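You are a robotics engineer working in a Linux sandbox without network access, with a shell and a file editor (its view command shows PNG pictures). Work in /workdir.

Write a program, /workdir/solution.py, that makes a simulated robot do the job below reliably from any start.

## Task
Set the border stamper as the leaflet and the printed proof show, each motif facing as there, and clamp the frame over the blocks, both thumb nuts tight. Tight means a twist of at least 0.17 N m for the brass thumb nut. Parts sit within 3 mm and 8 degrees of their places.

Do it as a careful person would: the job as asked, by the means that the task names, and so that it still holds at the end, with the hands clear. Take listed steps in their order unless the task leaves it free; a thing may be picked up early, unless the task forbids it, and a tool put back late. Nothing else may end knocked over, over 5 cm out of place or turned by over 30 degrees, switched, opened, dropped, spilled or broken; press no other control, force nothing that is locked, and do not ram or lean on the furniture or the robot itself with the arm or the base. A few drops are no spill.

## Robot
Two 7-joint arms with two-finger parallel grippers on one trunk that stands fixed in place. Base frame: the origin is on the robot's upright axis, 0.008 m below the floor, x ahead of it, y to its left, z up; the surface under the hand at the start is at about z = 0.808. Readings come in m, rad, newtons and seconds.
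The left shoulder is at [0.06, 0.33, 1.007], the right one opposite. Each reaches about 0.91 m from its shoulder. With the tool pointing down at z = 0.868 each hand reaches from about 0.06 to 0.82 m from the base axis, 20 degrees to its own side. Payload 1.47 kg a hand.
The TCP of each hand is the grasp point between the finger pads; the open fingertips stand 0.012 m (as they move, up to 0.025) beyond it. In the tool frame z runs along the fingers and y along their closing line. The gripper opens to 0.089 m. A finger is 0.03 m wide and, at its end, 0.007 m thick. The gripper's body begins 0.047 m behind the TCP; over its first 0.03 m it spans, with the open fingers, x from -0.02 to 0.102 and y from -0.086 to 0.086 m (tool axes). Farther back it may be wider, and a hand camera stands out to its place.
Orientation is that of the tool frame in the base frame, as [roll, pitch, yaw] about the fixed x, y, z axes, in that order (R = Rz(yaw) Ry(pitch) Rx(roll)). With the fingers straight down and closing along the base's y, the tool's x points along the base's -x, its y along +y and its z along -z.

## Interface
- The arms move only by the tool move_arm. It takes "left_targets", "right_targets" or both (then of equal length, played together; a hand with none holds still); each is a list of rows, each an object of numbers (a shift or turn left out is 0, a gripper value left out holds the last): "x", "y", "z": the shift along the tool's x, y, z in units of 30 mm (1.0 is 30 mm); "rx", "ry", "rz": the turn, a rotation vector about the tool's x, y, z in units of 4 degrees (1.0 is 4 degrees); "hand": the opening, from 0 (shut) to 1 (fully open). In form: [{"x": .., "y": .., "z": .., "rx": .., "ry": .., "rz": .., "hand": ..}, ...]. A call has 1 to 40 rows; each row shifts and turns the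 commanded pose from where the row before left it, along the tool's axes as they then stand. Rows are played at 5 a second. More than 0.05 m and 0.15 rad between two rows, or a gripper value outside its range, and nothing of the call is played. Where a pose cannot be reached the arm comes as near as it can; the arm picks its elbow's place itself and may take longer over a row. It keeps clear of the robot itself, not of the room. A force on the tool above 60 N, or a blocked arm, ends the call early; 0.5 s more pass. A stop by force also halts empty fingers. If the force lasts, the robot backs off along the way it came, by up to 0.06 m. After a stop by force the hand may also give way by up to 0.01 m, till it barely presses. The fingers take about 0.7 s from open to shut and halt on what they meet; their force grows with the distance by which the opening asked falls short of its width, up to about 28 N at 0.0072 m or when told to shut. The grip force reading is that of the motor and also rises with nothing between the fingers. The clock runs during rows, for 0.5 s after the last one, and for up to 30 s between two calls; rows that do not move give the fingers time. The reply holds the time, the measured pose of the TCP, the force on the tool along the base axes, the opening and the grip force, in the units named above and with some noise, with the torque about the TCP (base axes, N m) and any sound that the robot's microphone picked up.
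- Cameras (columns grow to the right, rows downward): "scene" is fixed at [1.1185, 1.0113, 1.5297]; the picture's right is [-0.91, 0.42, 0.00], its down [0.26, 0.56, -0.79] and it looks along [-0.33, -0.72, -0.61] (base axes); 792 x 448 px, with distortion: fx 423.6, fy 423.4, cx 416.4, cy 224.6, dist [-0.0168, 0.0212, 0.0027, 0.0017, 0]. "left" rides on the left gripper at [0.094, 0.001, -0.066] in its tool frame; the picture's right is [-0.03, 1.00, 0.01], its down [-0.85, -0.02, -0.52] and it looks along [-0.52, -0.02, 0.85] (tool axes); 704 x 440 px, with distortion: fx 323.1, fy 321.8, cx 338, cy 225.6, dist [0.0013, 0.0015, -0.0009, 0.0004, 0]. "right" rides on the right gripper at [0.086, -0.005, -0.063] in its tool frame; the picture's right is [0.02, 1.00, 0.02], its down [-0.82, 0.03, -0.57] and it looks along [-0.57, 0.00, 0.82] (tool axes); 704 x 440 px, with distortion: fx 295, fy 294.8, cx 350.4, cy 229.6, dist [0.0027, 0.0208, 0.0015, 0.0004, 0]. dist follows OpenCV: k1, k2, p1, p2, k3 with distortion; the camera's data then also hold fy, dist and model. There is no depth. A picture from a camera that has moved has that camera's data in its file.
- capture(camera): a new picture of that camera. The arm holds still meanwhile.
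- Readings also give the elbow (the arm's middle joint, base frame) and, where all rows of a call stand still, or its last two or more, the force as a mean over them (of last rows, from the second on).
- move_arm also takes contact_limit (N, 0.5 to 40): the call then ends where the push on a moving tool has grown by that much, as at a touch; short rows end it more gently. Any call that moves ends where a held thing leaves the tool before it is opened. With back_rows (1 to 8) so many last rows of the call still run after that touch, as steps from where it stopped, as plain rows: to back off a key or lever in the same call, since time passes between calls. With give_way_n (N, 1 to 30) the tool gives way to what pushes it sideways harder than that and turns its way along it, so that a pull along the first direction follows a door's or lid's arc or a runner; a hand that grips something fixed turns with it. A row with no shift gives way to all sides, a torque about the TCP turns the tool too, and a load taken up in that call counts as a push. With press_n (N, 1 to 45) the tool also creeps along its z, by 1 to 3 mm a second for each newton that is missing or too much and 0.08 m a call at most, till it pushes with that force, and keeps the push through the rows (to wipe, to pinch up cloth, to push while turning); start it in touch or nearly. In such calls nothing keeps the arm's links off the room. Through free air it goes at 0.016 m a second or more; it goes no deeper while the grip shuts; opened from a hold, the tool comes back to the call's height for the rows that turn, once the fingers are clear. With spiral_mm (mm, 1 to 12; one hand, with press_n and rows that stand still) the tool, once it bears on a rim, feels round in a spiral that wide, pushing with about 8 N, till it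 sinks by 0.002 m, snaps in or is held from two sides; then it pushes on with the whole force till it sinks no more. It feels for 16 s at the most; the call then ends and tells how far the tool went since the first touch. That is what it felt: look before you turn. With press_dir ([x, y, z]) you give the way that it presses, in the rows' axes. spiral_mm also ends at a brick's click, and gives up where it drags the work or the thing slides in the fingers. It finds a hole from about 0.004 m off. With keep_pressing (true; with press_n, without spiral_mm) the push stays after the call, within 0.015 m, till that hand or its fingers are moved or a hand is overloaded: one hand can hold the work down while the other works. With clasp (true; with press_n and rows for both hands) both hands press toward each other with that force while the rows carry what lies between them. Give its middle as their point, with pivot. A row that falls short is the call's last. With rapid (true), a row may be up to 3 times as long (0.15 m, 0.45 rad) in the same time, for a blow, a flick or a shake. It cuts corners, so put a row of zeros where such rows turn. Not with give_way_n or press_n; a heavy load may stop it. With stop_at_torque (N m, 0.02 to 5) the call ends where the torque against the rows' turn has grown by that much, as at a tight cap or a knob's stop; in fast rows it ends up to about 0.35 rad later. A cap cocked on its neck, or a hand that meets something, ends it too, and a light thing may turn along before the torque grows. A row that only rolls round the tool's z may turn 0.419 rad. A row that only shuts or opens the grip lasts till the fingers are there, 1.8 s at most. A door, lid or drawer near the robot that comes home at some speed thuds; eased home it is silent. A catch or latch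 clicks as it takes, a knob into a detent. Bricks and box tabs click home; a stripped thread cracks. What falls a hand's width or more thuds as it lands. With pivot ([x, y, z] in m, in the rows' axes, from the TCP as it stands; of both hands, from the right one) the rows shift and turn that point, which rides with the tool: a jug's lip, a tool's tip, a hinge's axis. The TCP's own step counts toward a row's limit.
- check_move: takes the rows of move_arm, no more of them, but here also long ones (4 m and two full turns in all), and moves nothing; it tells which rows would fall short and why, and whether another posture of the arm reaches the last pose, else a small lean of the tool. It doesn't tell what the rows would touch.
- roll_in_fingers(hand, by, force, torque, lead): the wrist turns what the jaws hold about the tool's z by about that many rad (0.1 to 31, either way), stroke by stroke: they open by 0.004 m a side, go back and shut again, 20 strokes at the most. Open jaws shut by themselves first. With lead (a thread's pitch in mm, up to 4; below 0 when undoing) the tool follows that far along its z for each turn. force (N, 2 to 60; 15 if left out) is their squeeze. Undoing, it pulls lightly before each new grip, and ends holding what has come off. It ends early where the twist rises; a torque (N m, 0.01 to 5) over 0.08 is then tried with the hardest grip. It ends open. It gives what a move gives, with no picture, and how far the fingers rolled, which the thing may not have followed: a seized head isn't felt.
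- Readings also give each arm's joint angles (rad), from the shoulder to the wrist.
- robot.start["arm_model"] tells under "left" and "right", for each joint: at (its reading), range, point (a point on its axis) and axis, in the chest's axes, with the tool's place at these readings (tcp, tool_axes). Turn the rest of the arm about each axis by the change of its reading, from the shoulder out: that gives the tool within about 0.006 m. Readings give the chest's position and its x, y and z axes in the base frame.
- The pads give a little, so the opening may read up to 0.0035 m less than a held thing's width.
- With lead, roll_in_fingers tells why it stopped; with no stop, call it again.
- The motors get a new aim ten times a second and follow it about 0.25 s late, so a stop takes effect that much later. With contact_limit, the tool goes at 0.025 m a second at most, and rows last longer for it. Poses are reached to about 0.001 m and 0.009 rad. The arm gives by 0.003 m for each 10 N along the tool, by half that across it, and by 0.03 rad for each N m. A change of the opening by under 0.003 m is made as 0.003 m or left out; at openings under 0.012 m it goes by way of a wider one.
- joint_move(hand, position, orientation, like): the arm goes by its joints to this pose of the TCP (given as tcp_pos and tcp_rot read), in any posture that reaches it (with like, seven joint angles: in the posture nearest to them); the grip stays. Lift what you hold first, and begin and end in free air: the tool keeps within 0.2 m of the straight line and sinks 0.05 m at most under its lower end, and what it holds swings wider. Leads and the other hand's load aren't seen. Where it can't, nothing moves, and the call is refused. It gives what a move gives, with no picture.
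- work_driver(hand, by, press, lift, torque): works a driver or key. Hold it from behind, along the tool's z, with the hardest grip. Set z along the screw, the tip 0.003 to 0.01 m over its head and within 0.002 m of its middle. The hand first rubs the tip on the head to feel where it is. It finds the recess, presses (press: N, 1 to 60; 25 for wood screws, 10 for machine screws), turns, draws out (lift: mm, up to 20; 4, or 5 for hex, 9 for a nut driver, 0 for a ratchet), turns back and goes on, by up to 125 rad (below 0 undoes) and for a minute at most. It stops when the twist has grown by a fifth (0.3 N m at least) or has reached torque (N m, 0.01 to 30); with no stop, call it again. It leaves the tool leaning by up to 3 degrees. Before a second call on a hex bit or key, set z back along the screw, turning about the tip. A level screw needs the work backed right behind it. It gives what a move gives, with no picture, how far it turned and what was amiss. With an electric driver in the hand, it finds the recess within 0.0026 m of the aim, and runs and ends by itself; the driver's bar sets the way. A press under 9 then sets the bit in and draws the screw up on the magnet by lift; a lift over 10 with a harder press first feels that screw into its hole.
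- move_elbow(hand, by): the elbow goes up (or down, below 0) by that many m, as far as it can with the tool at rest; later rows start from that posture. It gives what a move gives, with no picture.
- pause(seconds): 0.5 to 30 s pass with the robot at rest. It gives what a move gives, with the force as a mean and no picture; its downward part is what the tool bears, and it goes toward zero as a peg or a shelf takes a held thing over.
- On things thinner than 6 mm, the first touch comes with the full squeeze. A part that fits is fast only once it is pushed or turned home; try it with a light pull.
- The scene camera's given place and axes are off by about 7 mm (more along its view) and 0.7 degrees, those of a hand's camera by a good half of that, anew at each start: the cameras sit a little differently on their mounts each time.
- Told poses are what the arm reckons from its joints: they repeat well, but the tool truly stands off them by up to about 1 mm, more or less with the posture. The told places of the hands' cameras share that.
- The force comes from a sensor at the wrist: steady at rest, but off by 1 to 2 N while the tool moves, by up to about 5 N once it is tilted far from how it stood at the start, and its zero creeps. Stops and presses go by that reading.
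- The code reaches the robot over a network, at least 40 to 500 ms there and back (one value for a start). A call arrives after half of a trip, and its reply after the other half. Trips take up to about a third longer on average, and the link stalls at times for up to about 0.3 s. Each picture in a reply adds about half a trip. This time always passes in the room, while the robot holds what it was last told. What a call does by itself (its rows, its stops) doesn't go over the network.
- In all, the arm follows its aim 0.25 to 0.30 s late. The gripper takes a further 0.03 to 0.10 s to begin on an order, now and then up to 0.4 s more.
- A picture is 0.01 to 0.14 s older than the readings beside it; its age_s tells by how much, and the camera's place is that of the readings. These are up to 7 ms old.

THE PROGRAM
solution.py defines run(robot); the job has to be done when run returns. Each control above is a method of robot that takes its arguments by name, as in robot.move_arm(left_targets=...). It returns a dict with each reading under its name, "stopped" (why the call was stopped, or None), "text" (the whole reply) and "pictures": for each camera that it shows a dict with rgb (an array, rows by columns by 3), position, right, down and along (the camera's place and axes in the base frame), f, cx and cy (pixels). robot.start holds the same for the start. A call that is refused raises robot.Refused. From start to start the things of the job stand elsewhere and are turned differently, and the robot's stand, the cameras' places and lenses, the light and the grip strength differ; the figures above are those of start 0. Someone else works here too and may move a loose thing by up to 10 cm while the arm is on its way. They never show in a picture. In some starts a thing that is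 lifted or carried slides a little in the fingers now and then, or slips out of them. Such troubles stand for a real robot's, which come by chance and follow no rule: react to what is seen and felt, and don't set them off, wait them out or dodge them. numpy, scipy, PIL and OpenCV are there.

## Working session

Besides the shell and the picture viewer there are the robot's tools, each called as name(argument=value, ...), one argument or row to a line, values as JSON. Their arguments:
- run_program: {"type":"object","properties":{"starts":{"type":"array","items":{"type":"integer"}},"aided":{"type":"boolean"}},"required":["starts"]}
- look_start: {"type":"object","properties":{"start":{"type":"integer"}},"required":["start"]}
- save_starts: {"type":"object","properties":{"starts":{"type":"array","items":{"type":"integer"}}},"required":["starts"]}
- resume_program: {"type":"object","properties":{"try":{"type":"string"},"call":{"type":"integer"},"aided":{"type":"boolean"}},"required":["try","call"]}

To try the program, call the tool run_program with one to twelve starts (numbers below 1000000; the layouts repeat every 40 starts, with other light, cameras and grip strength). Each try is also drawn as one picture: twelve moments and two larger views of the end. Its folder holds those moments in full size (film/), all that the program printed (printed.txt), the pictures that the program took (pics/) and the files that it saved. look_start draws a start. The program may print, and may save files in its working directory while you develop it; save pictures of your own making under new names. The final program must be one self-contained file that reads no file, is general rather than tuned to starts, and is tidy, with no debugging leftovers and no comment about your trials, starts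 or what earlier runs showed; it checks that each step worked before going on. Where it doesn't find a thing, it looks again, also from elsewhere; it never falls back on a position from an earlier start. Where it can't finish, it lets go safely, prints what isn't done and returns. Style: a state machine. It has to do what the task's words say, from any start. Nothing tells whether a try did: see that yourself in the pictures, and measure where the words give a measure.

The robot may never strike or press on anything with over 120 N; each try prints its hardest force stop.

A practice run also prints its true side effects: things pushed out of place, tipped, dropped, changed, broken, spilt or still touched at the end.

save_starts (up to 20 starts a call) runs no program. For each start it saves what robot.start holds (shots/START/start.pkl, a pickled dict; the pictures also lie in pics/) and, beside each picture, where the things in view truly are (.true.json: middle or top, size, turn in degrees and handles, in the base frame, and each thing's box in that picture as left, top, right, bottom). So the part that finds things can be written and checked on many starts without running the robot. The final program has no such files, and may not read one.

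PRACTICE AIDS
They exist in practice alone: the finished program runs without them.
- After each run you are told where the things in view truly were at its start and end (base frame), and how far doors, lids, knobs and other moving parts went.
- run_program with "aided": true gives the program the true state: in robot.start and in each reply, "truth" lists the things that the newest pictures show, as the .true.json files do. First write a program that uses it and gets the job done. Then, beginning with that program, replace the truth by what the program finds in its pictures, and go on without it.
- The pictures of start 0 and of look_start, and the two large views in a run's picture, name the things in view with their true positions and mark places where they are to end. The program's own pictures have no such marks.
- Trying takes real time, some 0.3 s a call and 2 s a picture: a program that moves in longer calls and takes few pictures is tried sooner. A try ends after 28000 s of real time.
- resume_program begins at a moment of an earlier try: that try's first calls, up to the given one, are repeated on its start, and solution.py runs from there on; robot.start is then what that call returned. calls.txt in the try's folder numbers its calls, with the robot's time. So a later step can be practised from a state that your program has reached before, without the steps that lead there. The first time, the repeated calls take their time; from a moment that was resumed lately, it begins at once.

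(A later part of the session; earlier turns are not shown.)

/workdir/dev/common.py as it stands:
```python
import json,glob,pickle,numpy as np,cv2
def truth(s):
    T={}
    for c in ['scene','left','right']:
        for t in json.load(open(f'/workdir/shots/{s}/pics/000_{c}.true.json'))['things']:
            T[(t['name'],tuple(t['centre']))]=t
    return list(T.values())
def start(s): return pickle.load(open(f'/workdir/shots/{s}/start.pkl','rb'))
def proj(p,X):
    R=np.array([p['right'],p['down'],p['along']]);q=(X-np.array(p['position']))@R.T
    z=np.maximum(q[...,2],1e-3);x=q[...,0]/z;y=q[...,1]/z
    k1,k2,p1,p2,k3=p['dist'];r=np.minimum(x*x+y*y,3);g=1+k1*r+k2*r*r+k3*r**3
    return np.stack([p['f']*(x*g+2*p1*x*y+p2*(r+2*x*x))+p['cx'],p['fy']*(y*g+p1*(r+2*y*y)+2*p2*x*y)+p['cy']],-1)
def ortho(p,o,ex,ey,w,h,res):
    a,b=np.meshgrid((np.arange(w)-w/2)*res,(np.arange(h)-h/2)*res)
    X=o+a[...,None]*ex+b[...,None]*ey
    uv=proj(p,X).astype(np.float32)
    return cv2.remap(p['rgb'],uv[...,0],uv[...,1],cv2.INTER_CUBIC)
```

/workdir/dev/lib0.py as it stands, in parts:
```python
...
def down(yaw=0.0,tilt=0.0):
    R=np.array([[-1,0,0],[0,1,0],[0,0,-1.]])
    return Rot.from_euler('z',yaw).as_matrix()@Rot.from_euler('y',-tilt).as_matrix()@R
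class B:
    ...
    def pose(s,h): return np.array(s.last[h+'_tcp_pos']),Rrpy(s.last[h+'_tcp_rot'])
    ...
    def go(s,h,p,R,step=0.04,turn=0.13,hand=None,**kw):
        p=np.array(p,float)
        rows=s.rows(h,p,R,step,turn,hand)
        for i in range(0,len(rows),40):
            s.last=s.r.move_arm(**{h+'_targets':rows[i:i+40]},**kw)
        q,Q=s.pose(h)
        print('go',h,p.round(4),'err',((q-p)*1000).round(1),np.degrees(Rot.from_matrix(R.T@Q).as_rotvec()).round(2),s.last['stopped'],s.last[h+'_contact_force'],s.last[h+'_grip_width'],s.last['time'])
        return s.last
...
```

View /workdir/view/a.png

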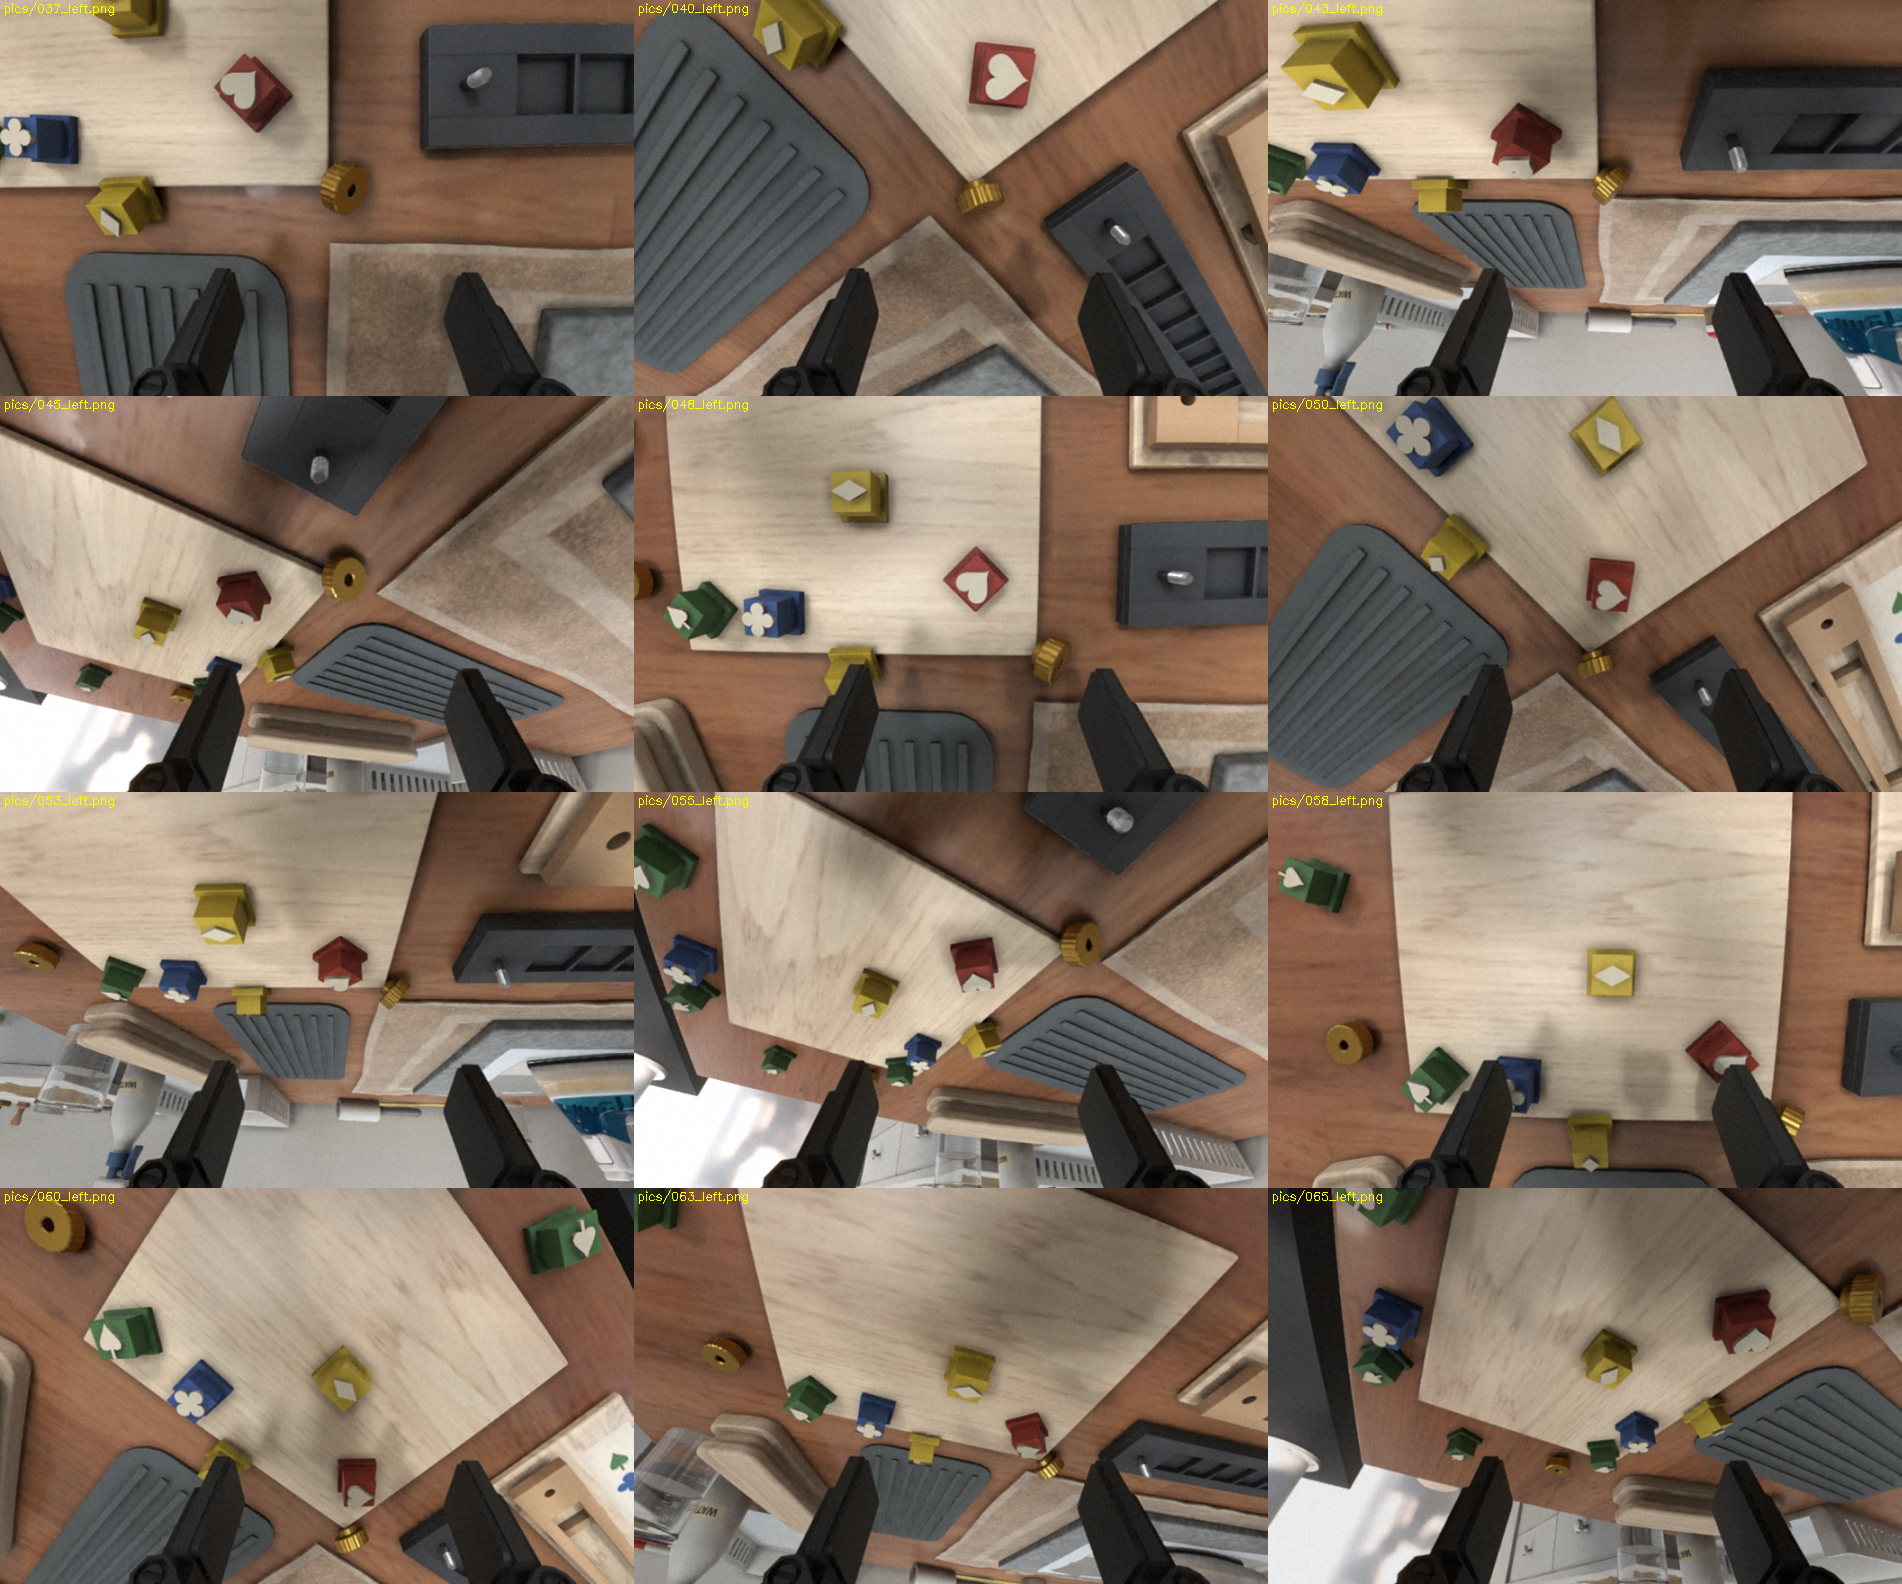

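```bash
cd /workdir; cat dev/lib0.py > solution.py; cat >> solution.py <<'E'
def run(robot):
    b=B(robot); log=[]
    def J(h):
        print('   J',b.last[h+'_joint angles'],b.last[h+'_elbow'],[v for k,v in b.last.items() if 'allow' in k]); log.append((h,{k:v for k,v in b.last.items() if k not in('pictures','truth')}))
    b.go('right',[0.3,-0.45,1.15],down());J('right')
    b.go('right',[0.3,-0.45,1.15],down(-1.5));J('right')
    b.go('right',[0.3,-0.45,1.15],down(-3.0));J('right')
    b.go('left',[0.4,0.2,1.15],down(1.5));J('left')
    b.go('left',[0.4,0.2,1.15],down(3.0));J('left')
    b.go('left',[0.5,0.1,0.92],down(3.0));J('left')
    for rows in ([{'x':0.0}],[{'x':0.0}],[{'x':0.01}],[{'x':0.01}],[{'x':-0.01}],[{'x':-0.01}],[{'y':0.03}],[{'y':-0.03}],[{'z':0.1}],[{'z':-0.1}],[{'z':0.3}],[{'z':-0.3}],[{'z':0.1}]*10,[{'z':-0.1}]*10,[{'z':0.1}]*10+[{'x':0}]*3,[{'z':-0.1}]*10+[{'x':0}]*3,[{'hand':0.5}],[{'hand':1}]):
        b.last=robot.move_arm(left_targets=rows); print(rows[0],len(rows),b.last['left_tcp_pos'],b.last['left_tcp_rot'],b.last['time'])
    r=robot.check_move(left_targets=[{'x':4}]*3); print(r)
    r=robot.check_move(left_targets=[{'rz':20}]*4); print(r)
    r=robot.check_move(left_targets=[{'x':1}]*3); print(r)
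    for p,y,t in [([0.7,0.1,0.9],3.0,0),([0.72,0.1,0.87],3.0,0),([0.735,0.1,0.87],3.0,0),([0.82,0.1,0.9],2.85,-0.5),([0.5,-0.2,0.9],2.0,0),([0.5,-0.2,0.9],0.0,0),([0.5,-0.2,0.9],2.0,0),([0.5,-0.2,0.9],4.5,0),([0.35,0.0,0.9],4.5,0),([0.35,0.0,0.9],3.0,-1.0),([0.35,0.0,0.9],1.0,-1.0),([0.35,0.0,0.9],3.0,0),([0.26,0.25,0.87],3.0,0),([0.26,0.25,0.87],3.0,-0.5),([0.26,0.25,0.87],1.0,0),([0.4,0.6,0.9],3.0,0),([0.5,0.1,0.92],3.0,0)]:
        b.go('left',p,down(y,t));J('left')
    p,R=b.pose('left')
    b.last=robot.joint_move(hand='left',position=list(p),orientation=b.last['left_tcp_rot'],like=[0.5,0.2,0,1.5,0,1.3,0]);J('left');print(b.last['text'])
    b.go('left',[0.3,0.1,0.9],down(3.0));J('left')
    b.go('left',[0.5,0.1,0.92],down(3.0));J('left')
    b.go('right',[0.5,-0.2,0.92],down(3.0));J('right')
    b.go('right',[0.5,0.05,0.92],down(3.0));J('right');print(b.last['text'])
    pickle.dump(log,open('log.pkl','wb'))
E
```

```text
(no output)
```

run_program(
  starts=[0],
  aided=true,
)

```text
start 0: the program ran to its end; ended at 112 s after 49 calls; force stops 0; side effects: none; picture: runs/008_start0/film.png
truly, at the start (base frame, m): stamper bed middle [0.788, 0.069, 0.825], turned -140.0 degrees; green leaf block middle [0.638, -0.117, 0.82], turned 174.0 degrees; blue flower block middle [0.554, -0.125, 0.827], turned 99.0 degrees; green leaf block middle [0.506, 0.079, 0.82], turned 117.0 degrees; yellow diamond block middle [0.507, -0.034, 0.827], turned 9.0 degrees; red heart block middle [0.451, -0.231, 0.82], turned -102.0 degrees; yellow diamond block middle [0.405, -0.084, 0.827], turned -169.0 degrees; green leaf block middle [0.559, -0.034, 0.827], turned 150.0 degrees; blue flower block middle [0.373, -0.157, 0.82], turned -22.0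 degrees; green leaf block middle [0.466, -0.144, 0.827], turned -76.0 degrees; clamp frame middle [0.758, 0.141, 0.825], turned -75.0 degrees; brass thumb nut middle [0.426, 0.02, 0.815], turned 149.0 degrees; brass thumb nut middle [0.365, -0.036, 0.815], turned -151.0 degrees; block board middle [0.511, -0.075, 0.812], turned -137.0 degrees; filling cup middle [0.466, -0.392, 0.855], turned 70.0 degrees; trigger middle [0.524, -0.5, 0.957], turned to -0.0 degrees (shut 0.0, open 17.0)
truly, at the end (base frame, m): stamper bed middle [0.788, 0.069, 0.825], turned -140.0 degrees; green leaf block middle [0.638, -0.117, 0.82], turned 174.0 degrees; blue flower block middle [0.554, -0.125, 0.827], turned 99.0 degrees; green leaf block middle [0.506, 0.079, 0.82], turned 117.0 degrees; yellow diamond block middle [0.507, -0.034, 0.827], turned 9.0 degrees; red heart block middle [0.451, -0.231, 0.82], turned -102.0 degrees; yellow diamond block middle [0.405, -0.084, 0.827], turned -169.0 degrees; green leaf block middle [0.559, -0.034, 0.827], turned 150.0 degrees; blue flower block middle [0.373, -0.157, 0.82], turned -22.0 degrees; green leaf block middle [0.466, -0.144, 0.827], turned -76.0 degrees; clamp frame middle [0.758, 0.141, 0.825], turned -75.0 degrees; brass thumb nut middle [0.426, 0.02, 0.815], turned 149.0 degrees; brass thumb nut middle [0.365, -0.036, 0.815], turned -151.0 degrees; block board middle [0.511, -0.075, 0.812], turned -137.0 degrees; proof board middle [0.73, 0.168, 0.816], turned -142.0 degrees; silicone iron rest middle [0.706, -0.296, 0.811], turned -52.0 degrees
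truly, parts that move: trigger turns from 0 (shut) to 17 (open) degrees: -0 at the start, -0 to -0 on the way, -0 at the end; filler flap turns from 0 (shut) to 125 (open) degrees: 0 at the start, 0 to 0 on the way, 0 at the end; spray button slides from 0 (shut) to 5 (open) mm: -0 at the start, -0 to -0 on the way, -0 at the end
 0.287, 1.29] []
time: 101.7
left_tcp_pos: [0.4995, 0.0997, 0.9183]
left_tcp_rot: [-3.136, -0.004, -0.145]
left_contact_force: [0.2, 0.2, 0.4]
left_wrist_torque: [-0.03, 0.03, 0.0]
left_grip_width: 0.0888
left_gripper_force: 0.0
left_joint angles: [0.487, 0.136, -0.002, 2.023, -0.007, 0.983, 0.344]
left_elbow: [0.1408, 0.287, 1.29]
right_tcp_pos: [0.3002, -0.4503, 1.1486]
right_tcp_rot: [3.14, 0.002, 0.145]
right_contact_force: [-0.3, 0.4, 0.3]
right_wrist_torque: [-0.05, -0.04, 0.0]
right_grip_width: 0.0888
right_gripper_force: 0.0
right_joint angles: [-0.01, -0.688, -0.26, 2.079, -0.169, 1.733, -0.386]
right_elbow: [-0.0872, -0.3419, 1.2661]
chest position: [-0.0002, -0.0, 1.007]
chest axes: [[1.0, 0.0, 0.0], [0.0, 1.0, 0.0], [0.0, 0.0, 1.0]]
go left [0.3 0.1 0.9] err [-0.2  0.3  0.7] [-0.02 -0.    0.08] None [-0.1, -0.1, 0.0] 0.0888 103.7
   J [0.611, -0.389, 0.15, 2.621, 0.072, 0.906, 0.564] [0.004, 0.3602, 1.2981] [[4.538, -3.316]]
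go left [0.5  0.1  0.92] err [ 0.3  0.1 -1.1] [ 0.02 -0.29  0.08] None [-0.1, -0.2, -0.3] 0.0888 105.8
   J [0.459, 0.141, 0.023, 2.012, -0.002, 0.993, 0.34] [0.143, 0.2879, 1.29] [[3.316, -2.793]]
go right [ 0.5  -0.2   0.92] err [-0.2 -0.8  1.1] [-0.21  0.17 -0.03] None [0.0, 0.3, 0.0] 0.0888 109.4
   J [0.127, 0.014, 0.161, 2.164, -0.007, 0.963, 0.435] [0.114, -0.315, 1.2991] [[2.618, -3.491]]
go right [0.5  0.05 0.92] err [  9.2 -56.9  -2.1] [ 2.79 -0.08  1.4 ] None [-1.4, -35.4, 1.3] 0.0861 111.6
   J [0.34, 0.309, 0.302, 1.815, -0.065, 0.998, 0.827] [0.1842, -0.2699, 1.2712] [[2.269, 0.0]]
time: 111.6
left_tcp_pos: [0.5061, 0.1229, 0.9163]
left_tcp_rot: [3.093, 0.002, -0.11]
left_contact_force: [1.1, 35.5, -1.4]
left_wrist_torque: [-2.08, 0.05, 0.03]
left_grip_width: 0.0848
left_gripper_force: 0.1
left_joint angles: [0.421, 0.117, -0.005, 2.054, 0.059, 0.956, 0.272]
left_elbow: [0.139, 0.2951, 1.2919]
right_tcp_pos: [0.5092, -0.0069, 0.9179]
right_tcp_rot: [-3.093, 0.002, -0.166]
right_contact_force: [-1.4, -35.4, 1.3]
right_wrist_torque: [2.18, -0.11, 0.22]
right_grip_width: 0.0861
right_gripper_force: 0.1
right_joint angles: [0.34, 0.309, 0.302, 1.815, -0.065, 0.998, 0.827]
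right_elbow: [0.1842, -0.2699, 1.2712]
right hand out of reach, approached as far as the arm can: row 7 (row 7: the arm would meet the other arm; short by 0.036 m and 0.0 rad)
right joints allow a turn about the tool's z of: [2.269, 0.0]
chest position: [-0.0002, -0.0, 1.007]
chest axes: [[1.0, 0.0001, 0.0], [-0.0001, 1.0, 0.0], [0.0, 0.0, 1.0]]
```

```bash
cd /workdir; cut -c1-420 runs/008_start0/printed.txt | head -70
```

```text
go right [ 0.3  -0.45  1.15] err [ 0.2 -0.7  0. ] [-0.21 -0.11  0.15] None [-0.1, 0.0, 0.4] 0.0888 2.3
   J [0.944, -1.042, -0.599, 2.019, -0.565, 2.005, -2.791] [-0.0519, -0.5349, 1.1921] [[6.283, -1.047]]
go right [ 0.3  -0.45  1.15] err [0.1 0.7 0.6] [ 0.09 -0.11  0.03] None [-0.2, 0.3, 0.3] 0.0888 5.5
   J [0.447, -0.803, -0.475, 2.056, -0.349, 1.817, -1.625] [-0.09, -0.4292, 1.2441] [[6.283, -2.618]]
go right [ 0.3  -0.45  1.15] err [ 0.2 -0.3 -1.6] [-0.09 -0.17 -0.08] None [-0.2, 0.1, 0.1] 0.0888 8.7
   J [-0.012, -0.688, -0.258, 2.08, -0.168, 1.731, -0.382] [-0.0872, -0.3419, 1.2661] [[5.236, -4.014]]
go left [0.4  0.2  1.15] err [ 0.4 -0.2  0.2] [-0.03  0.23 -0.15] None [0.1, -0.2, 0.4] 0.0888 11.9
   J [0.764, -0.365, -0.304, 1.857, -0.105, 1.632, -1.166] [0.0289, 0.3811, 1.2992] [[2.967, -4.363]]
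go left [0.4  0.2  1.15] err [0.2 0.  0.1] [0.02 0.11 0.31] None [-0.1, 0.1, 0.3] 0.0888 15.2
   J [0.529, -0.349, -0.126, 1.861, -0.044, 1.627, 0.264] [0.0191, 0.362, 1.2998] [[4.538, -2.967]]
go left [0.5  0.1  0.92] err [-0.6  1.  -0.4] [ 0.21 -0.11 -0.03] None [0.0, -0.1, 0.0] 0.0888 17.4
   J [0.545, 0.136, -0.066, 2.018, 0.007, 0.993, 0.335] [0.1401, 0.2851, 1.2899] [[3.316, -2.793]]
{'x': 0.0} 1 [0.4995, 0.101, 0.9196] [-3.138, 0.0, -0.14] 18.4
{'x': 0.0} 1 [0.4995, 0.101, 0.9196] [-3.138, 0.0, -0.14] 19.4
{'x': 0.01} 1 [0.4995, 0.101, 0.9196] [-3.138, 0.0, -0.14] 20.5
{'x': 0.01} 1 [0.5003, 0.1005, 0.9197] [-3.138, 0.0, -0.14] 21.4
{'x': -0.01} 1 [0.5003, 0.1005, 0.9197] [-3.138, 0.0, -0.14] 22.4
{'x': -0.01} 1 [0.4994, 0.101, 0.9196] [-3.138, 0.0, -0.14] 23.5
{'y': 0.03} 1 [0.4998, 0.0996, 0.9196] [-3.138, 0.0, -0.14] 24.4
{'y': -0.03} 1 [0.4996, 0.1009, 0.9195] [-3.138, 0.0, -0.14] 25.4
{'z': 0.1} 1 [0.4999, 0.1008, 0.9167] [-3.138, 0.0, -0.14] 26.4
{'z': -0.1} 1 [0.4995, 0.1007, 0.9199] [-3.138, 0.0, -0.14] 27.4
{'z': 0.3} 1 [0.4998, 0.1009, 0.911] [-3.138, 0.0, -0.14] 28.4
{'z': -0.3} 1 [0.4992, 0.1011, 0.9199] [-3.138, 0.0, -0.14] 29.5
{'z': 0.1} 10 [0.4995, 0.1006, 0.8896] [-3.138, 0.0, -0.14] 32.3
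{'z': -0.1} 10 [0.5001, 0.1011, 0.9205] [-3.138, 0.0, -0.14] 35.0
{'z': 0.1} 13 [0.4998, 0.1014, 0.8902] [-3.138, 0.0, -0.14] 38.5
{'z': -0.1} 13 [0.5, 0.1013, 0.92] [-3.138, 0.0, -0.14] 41.8
{'hand': 0.5} 1 [0.5, 0.1013, 0.9199] [-3.138, 0.0, -0.14] 43.2
{'hand': 1} 1 [0.5, 0.1013, 0.9199] [-3.138, 0.0, -0.14] 44.6
{'stopped': None, 'text': 'left hand would fall short: row 2, 3 (row 2: the arm is stretched; short by 0.021 m and 0.0 rad; no clear posture reaches the last pose from here)', 'left hand would fall short': 'row 2, 3 (row 2: the arm is stretched; short by 0.021 m and 0.0 rad; no clear posture reaches the last pose from here)', 'truth': [{'name': 'stamper bed', 'centre': [0.788, 0.069, 0.825], 'size': [0.35, 0.056, 0.0
{'stopped': None, 'text': 'left hand would fall short: row 4 (row 4: joint 7 at its end (1 is at the shoulder); short by 0.001 m and 1.326 rad; another posture of the arm reaches the last pose)', 'left hand would fall short': 'row 4 (row 4: joint 7 at its end (1 is at the shoulder); short by 0.001 m and 1.326 rad; another posture of the arm reaches the last pose)', 'truth': [{'name': 'stamper bed', 'centre': [0.788, 
{'stopped': None, 'text': 'every row is in reach', 'every row is in reach': '', 'truth': [{'name': 'stamper bed', 'centre': [0.788, 0.069, 0.825], 'size': [0.35, 0.056, 0.035], 'yaw': -140.0, 'tilt': 0, 'foot_top_z': [0.808, 0.843]}, {'name': 'green leaf block', 'centre': [0.638, -0.117, 0.82], 'size': [0.026, 0.026, 0.023], 'yaw': 174.0, 'tilt': 0, 'foot_top_z': [0.808, 0.831]}, {'name': 'blue flower block', 'centre
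go left [0.7 0.1 0.9] err [-0.5  0.   0.5] [ 0.09 -0.11 -0.09] None [0.2, -0.4, 0.1] 0.0888 47.4
   J [0.405, 0.845, -0.112, 0.993, 0.084, 1.309, 0.169] [0.296, 0.2351, 1.1619] [[3.491, -3.142]]
go left [0.72 0.1  0.87] err [0.6 0.3 1.1] [ 0.21 -0.   -0.09] None [0.0, 0.0, -0.3] 0.0888 49.2
   J [0.382, 0.983, -0.105, 0.836, 0.087, 1.326, 0.164] [0.315, 0.233, 1.1259] [[3.316, -2.967]]
go left [0.735 0.1   0.87 ] err [ 0.  -0.8 -2. ] [-0.32 -0.12  0.37] None [-0.1, 0.0, -0.3] 0.0888 51.0
   J [0.354, 1.143, -0.094, 0.553, 0.093, 1.447, 0.155] [0.332, 0.234, 1.0811] [[3.316, -2.967]]
go left [0.82 0.1  0.9 ] err [-0.3  0.6  1.6] [0.28 0.23 0.17] None [1.1, 0.3, -1.1] 0.0888 52.8
   J [0.34, 0.906, -0.077, 1.077, 0.079, 0.656, -0.035] [0.309, 0.246, 1.146] [[3.316, -3.316]]
go left [ 0.5 -0.2  0.9] err [ 0.4 -1.4  0.9] [-0.26  0.   -0.32] None [-0.5, -0.1, -0.4] 0.0888 56.0
   J [0.812, 0.911, 0.138, 0.881, -0.105, 1.356, -0.218] [0.2359, 0.1339, 1.145] [[2.967, -3.491]]
go left [ 0.5 -0.2  0.9] err [ 0.9  0.6 -0.4] [ 0.21 -0.11  0.21] None [0.0, -0.2, 0.1] 0.0888 60.1
   J [0.661, 0.934, 0.454, 0.904, -0.367, 1.367, -2.124] [0.2538, 0.1499, 1.1428] [[1.047, -5.411]]
go left [ 0.5 -0.2  0.9] err [-0.6 -0.4 -1.2] [-0.09 -0.17 -0.03] None [-0.1, 0.0, -0.6] 0.0888 64.1
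   J [0.812, 0.908, 0.141, 0.894, -0.113, 1.351, -0.218] [0.236, 0.1339, 1.1461] [[2.967, -3.491]]
go left [ 0.5 -0.2  0.9] err [-0.4  0.   1.1] [-0.15  0.   -0.09] None [0.3, 0.2, 0.0] 0.0888 68.9
   J [1.025, 0.911, -0.304, 0.901, 0.243, 1.356, 2.142] [0.21, 0.1142, 1.1471] [[5.411, -1.047]]
go left [0.35 0.   0.9 ] err [-0.6 -0.2  0.2] [-0.21 -0.11  0.14] None [0.0, 0.0, -0.3] 0.0888 71.1
   J [1.229, -0.021, -0.375, 2.269, -0.01, 0.888, 2.215] [0.0919, 0.296, 1.301] [[5.236, -0.698]]
go left [0.35 0.   0.9 ] err [-0.3 -0.9  1. ] [0.18 0.   0.2 ] None [1.8, 1.3, -2.5] 0.0888 74.7
   J [1.26, -0.145, -0.129, 2.635, -1.634, 0.799, 2.334] [0.069, 0.3232, 1.3041] [[5.236, -0.698]]
go left [0.35 0.   0.9 ] err [-0.1  1.7 -1.2] [-0.1   0.   -0.14] None [-1.6, 0.3, -1.5] 0.0888 78.8
   J [2.721, -1.007, -2.028, 1.763, -2.974, -0.916, 1.363] [0.3169, 0.3929, 1.144] [[4.363, -2.094]]
go left [0.35 0.   0.9 ] err [-0.6  0.7  0.7] [-20.19  12.8   36.21] None [0.2, 0.2, -0.9] 0.0888 82.0
   J [3.081, -0.291, -2.314, 1.983, -3.035, -0.658, 2.997] [0.1801, 0.299, 1.2771] [[5.934, 0.0]]
go left [0.26 0.25 0.87] err [-1.   0.1 -0.4] [ 0.21 -0.11 -0.09] None [-0.1, -0.1, 0.2] 0.0888 84.2
   J [2.187, 0.524, -2.115, 2.606, -2.574, -0.913, 2.637] [0.025, 0.204, 1.2741] [[6.283, -1.222]]
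go left [0.26 0.25 0.87] err [0.6 0.  0.5] [-0.05  0.17 -0.28] None [1.2, 0.5, -0.9] 0.0888 85.8
   J [2.7, 0.979, -2.693, 3.025, -2.327, -0.682, 2.361] [-0.1259, 0.2171, 1.2098] [[5.934, -1.222]]
go left [0.26 0.25 0.87] err [ 1.1 -0.6  0.1] [ 0.21 -0.11  0.37] None [0.2, -0.4, -0.5] 0.0888 89.8
   J [2.423, 0.365, -2.25, 2.574, -2.758, -0.836, 0.869] [0.032, 0.2509, 1.2928] [[4.189, -3.142]]
go left [0.4 0.6 0.9] err [-1.8  1.2 -1.4] [-0.32 -0.69 -0.21] None [-0.1, 0.1, -0.4] 0.0888 93.8
   J [0.101, 0.789, -1.243, 1.698, -2.367, -1.255, 1.681] [0.284, 0.3571, 1.201] [[5.236, -1.571]]
go left [0.5  0.1  0.92] err [-0.4 -0.4 -1.5] [0.38 0.12 0.19] None [0.3, -0.1, -0.4] 0.0888 97.2
   J [1.094, 1.031, -1.333, 1.321, -2.157, -1.497, 2.857] [0.224, 0.124, 1.147] [[6.283, -0.175]]
   J [0.487, 0.136, -0.002, 2.023, -0.007, 0.983, 0.344] [0.1408, 0.287, 1.29] []
time: 101.7
left_tcp_pos: [0.4995, 0.0997, 0.9183]
```

```bash
cd /workdir/dev; cat > ba.py <<'E'
# feature based hand-eye calibration, for measuring the parts
from common import *
import sys
from scipy.optimize import least_squares
from scipy.spatial.transform import Rotation as Rot
P=[pickle.load(open(f,'rb'))['pictures']['left'] for f in sorted(glob.glob('../runs/007_start25/cap*.pkl'))][:-1]
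sift=cv2.SIFT_create(contrastThreshold=0.01)
F=[]
for p in P:
    g=cv2.cvtColor(p['rgb'],cv2.COLOR_RGB2GRAY);m=np.full(g.shape,255,np.uint8);m[285:,130:290]=0;m[285:,480:650]=0
    k,d=sift.detectAndCompute(g,m);xy=np.array([a.pt for a in k])-0.25
    K=np.array([[p['f'],0,p['cx']],[0,p['fy'],p['cy']],[0,0,1]])
    n=cv2.undistortPointsIter(xy[:,None],K,np.array(p['dist']),None,None,(3,30,1e-9))[:,0]
    F.append((np.c_[n,np.ones(len(n))],d))
def cam(p,x):
    R=Rot.from_matrix(np.array([p['right'],p['down'],p['along']]).T).as_matrix()
    return np.array(p['position'])+R@x[:3],R@Rot.from_rotvec(x[3:6]).as_matrix()
M=[]
for i in range(len(P)):
    for j in range(i):
        m=cv2.BFMatcher().knnMatch(F[i][1],F[j][1],k=2);m=[a for a,b in m if a.distance<.7*b.distance]
        if len(m)>8:M.append((i,j,F[i][0][[a.queryIdx for a in m]],F[j][0][[a.trainIdx for a in m]]))
def res(x):
    C=[cam(p,x) for p in P];o=[]
    for i,j,a,b in M:
        a=(a*[1+x[6],1+x[6],1])@C[i][1].T;b=(b*[1+x[6],1+x[6],1])@C[j][1].T;t=C[i][0]-C[j][0]
        n=np.cross(a,t);m=np.cross(b,t)
        o.append(300*(n*b).sum(1)/np.sqrt((n*n).sum(1)+(m*m).sum(1)))
    return np.concatenate(o)
x=np.zeros(7)
for s in(8,3,1,.5):
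    x=least_squares(res,x,loss='cauchy',f_scale=s,x_scale=.003).x;r=res(x);print(x.round(5),len(r),np.median(abs(r)),(abs(r)<1).mean())
np.save('cal25.npy',x);print(P[0]['f'],P[0]['dist'])
for p in P:
    C,R=cam(p,x);p['position']=C;p['right'],p['down'],p['along']=R.T
pickle.dump(P,open('P25.pkl','wb'))
a=np.radians(-88);u=np.array([np.cos(a),np.sin(a),0]);v=np.array([-u[1],u[0],0])
def grid(im,res):
    im=np.clip((im/255.)**.7*290,0,255).astype(np.uint8)[...,::-1].copy();h,w=im.shape[:2]
    for k in range(-40,41):
        for l in range(-40,41):
            cv2.circle(im,(int(w/2+k*.005/res),int(h/2+l*.005/res)),1,(0,0,255) if k==0 or l==0 else (255,255,0),-1)
    return im
A=grid(ortho(P[0],np.array([.425,.547,.799+.014])+u*.13,u,-v,900,500,.000125),.000125)
B=grid(ortho(P[12],np.array([.341,.55,.823])+u*.13,u,-v,900,500,.000125),.000125)
o=[]
for i,c,y in((18,[.433,.291],-135),(22,[.389,.229],179),(26,[.453,.175],-94),(30,[.453,.126],-133)):
    a=np.radians(y);u=np.array([np.cos(a),np.sin(a),0]);v=np.array([-u[1],u[0],0])
    o.append(grid(ortho(P[i],np.array(c+[.8305]),u,-v,450,450,.00007),.00007))
n=[cv2.resize(P[i]['rgb'][y-45:y+45,x-45:x+45,::-1],None,fx=5,fy=5,interpolation=cv2.INTER_CUBIC) for i,x,y in((15,385,220),(16,380,205),(20,245,140),(16,520,175))]
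cv2.imwrite('../view/a.png',np.vstack([np.hstack([A,B]),np.hstack(o),np.hstack(n)]))
E
time python3 ba.py
```

```text
[ 911.56356   32.33259 -149.50914    1.11246   -1.05866   -1.26484
   -1.     ] 15736 0.004764010743306032 1.0
[ 2.81828382e+03  1.01787830e+02 -3.81542800e+02  1.48495000e+00
 -7.90230000e-01 -1.66574000e+00 -1.00000000e+00] 15736 0.0014442692675428232 1.0
[ 5.63904382e+03  2.03700890e+02 -7.63364310e+02  1.47738000e+00
 -7.97800000e-01 -1.65669000e+00 -1.00000000e+00] 15736 0.0007176268316915149 1.0
[ 1.12781023e+04  4.07408110e+02 -1.52667051e+03  1.47381000e+00
 -8.01360000e-01 -1.65242000e+00 -1.00000000e+00] 15736 0.000358633551127708 1.0
310.2 [-0.0517  0.0023  0.0018  0.0009  0.    ]
real	8m42.918s
user	12m12.983s
sys	0m0.716s
```

View /workdir/view/a.png

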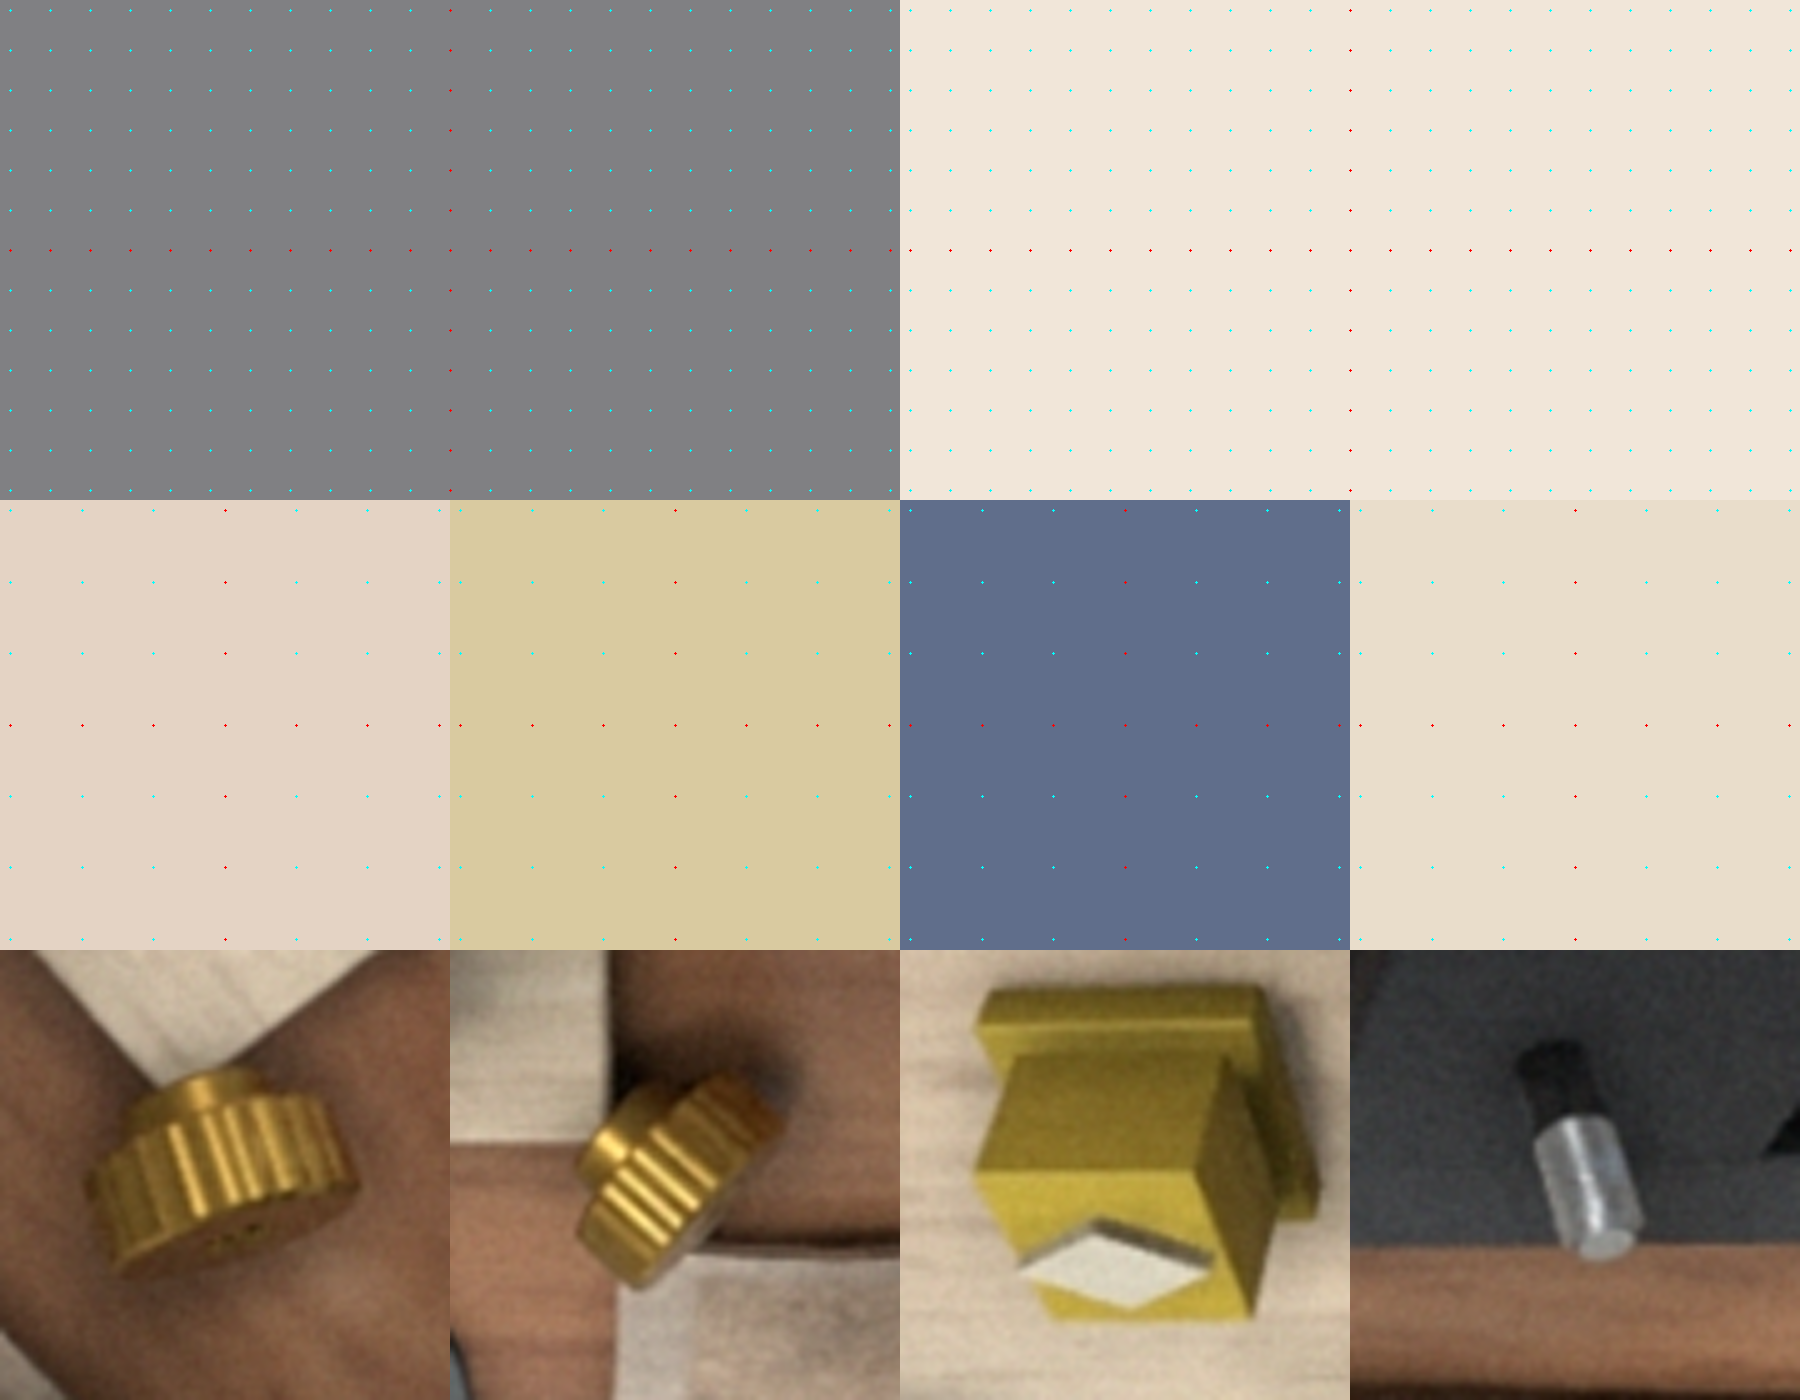

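```bash
cd /workdir/dev; python3 - <<'E'
s=open('ba.py').read()
old=s[s.index("for s in(8,3,1,.5):"):s.index("np.save(")]
new='''for n,ss in((6,(8,6,4,3,2,1,.5,.5,.5)),(7,(.5,.5,.5)),(6,(.5,.5,.5))):
    if n==6:x[6]=0
    for s in ss:
        r=res(x);J=np.stack([(res(x+np.eye(7)[k]*1e-5)-r)/1e-5 for k in range(n)],1);w=1/(1+(r/s)**2)**2
        H=(J*w[:,None]).T@J+np.eye(n)/.005**2;x[:n]-=np.linalg.solve(H,(J*w[:,None]).T@r+x[:n]/.005**2)
    r=res(x);print(x.round(5),len(r),np.median(abs(r)),(abs(r)<1).mean(),np.sqrt(np.diag(np.linalg.inv(H))).round(5))
'''
open('ba.py','w').write(s.replace(old,new))
E
time OMP_NUM_THREADS=1 timeout 200 python3 ba.py
```

```text
[ 0.00031 -0.00156 -0.00188  0.00209  0.00273 -0.00459  0.     ] 15736 36.428821336907504 0.2175902389425521 [8.0e-05 1.1e-04 1.0e-04 4.3e-04 3.0e-04 2.1e-04]
[ 0.0003  -0.00155 -0.00191  0.00211  0.00275 -0.00458 -0.00014] 15736 36.42098284716941 0.2175902389425521 [9.00e-05 1.20e-04 2.10e-04 4.60e-04 3.40e-04 2.10e-04 1.08e-03]
[ 0.00029 -0.00154 -0.00189  0.00213  0.00277 -0.00458  0.     ] 15736 36.429761024401174 0.21752669039145908 [9.0e-05 1.1e-04 1.0e-04 4.3e-04 3.0e-04 2.1e-04]
310.2 [-0.0517  0.0023  0.0018  0.0009  0.    ]
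real	0m43.006s
user	1m17.225s
sys	0m0.797s
```

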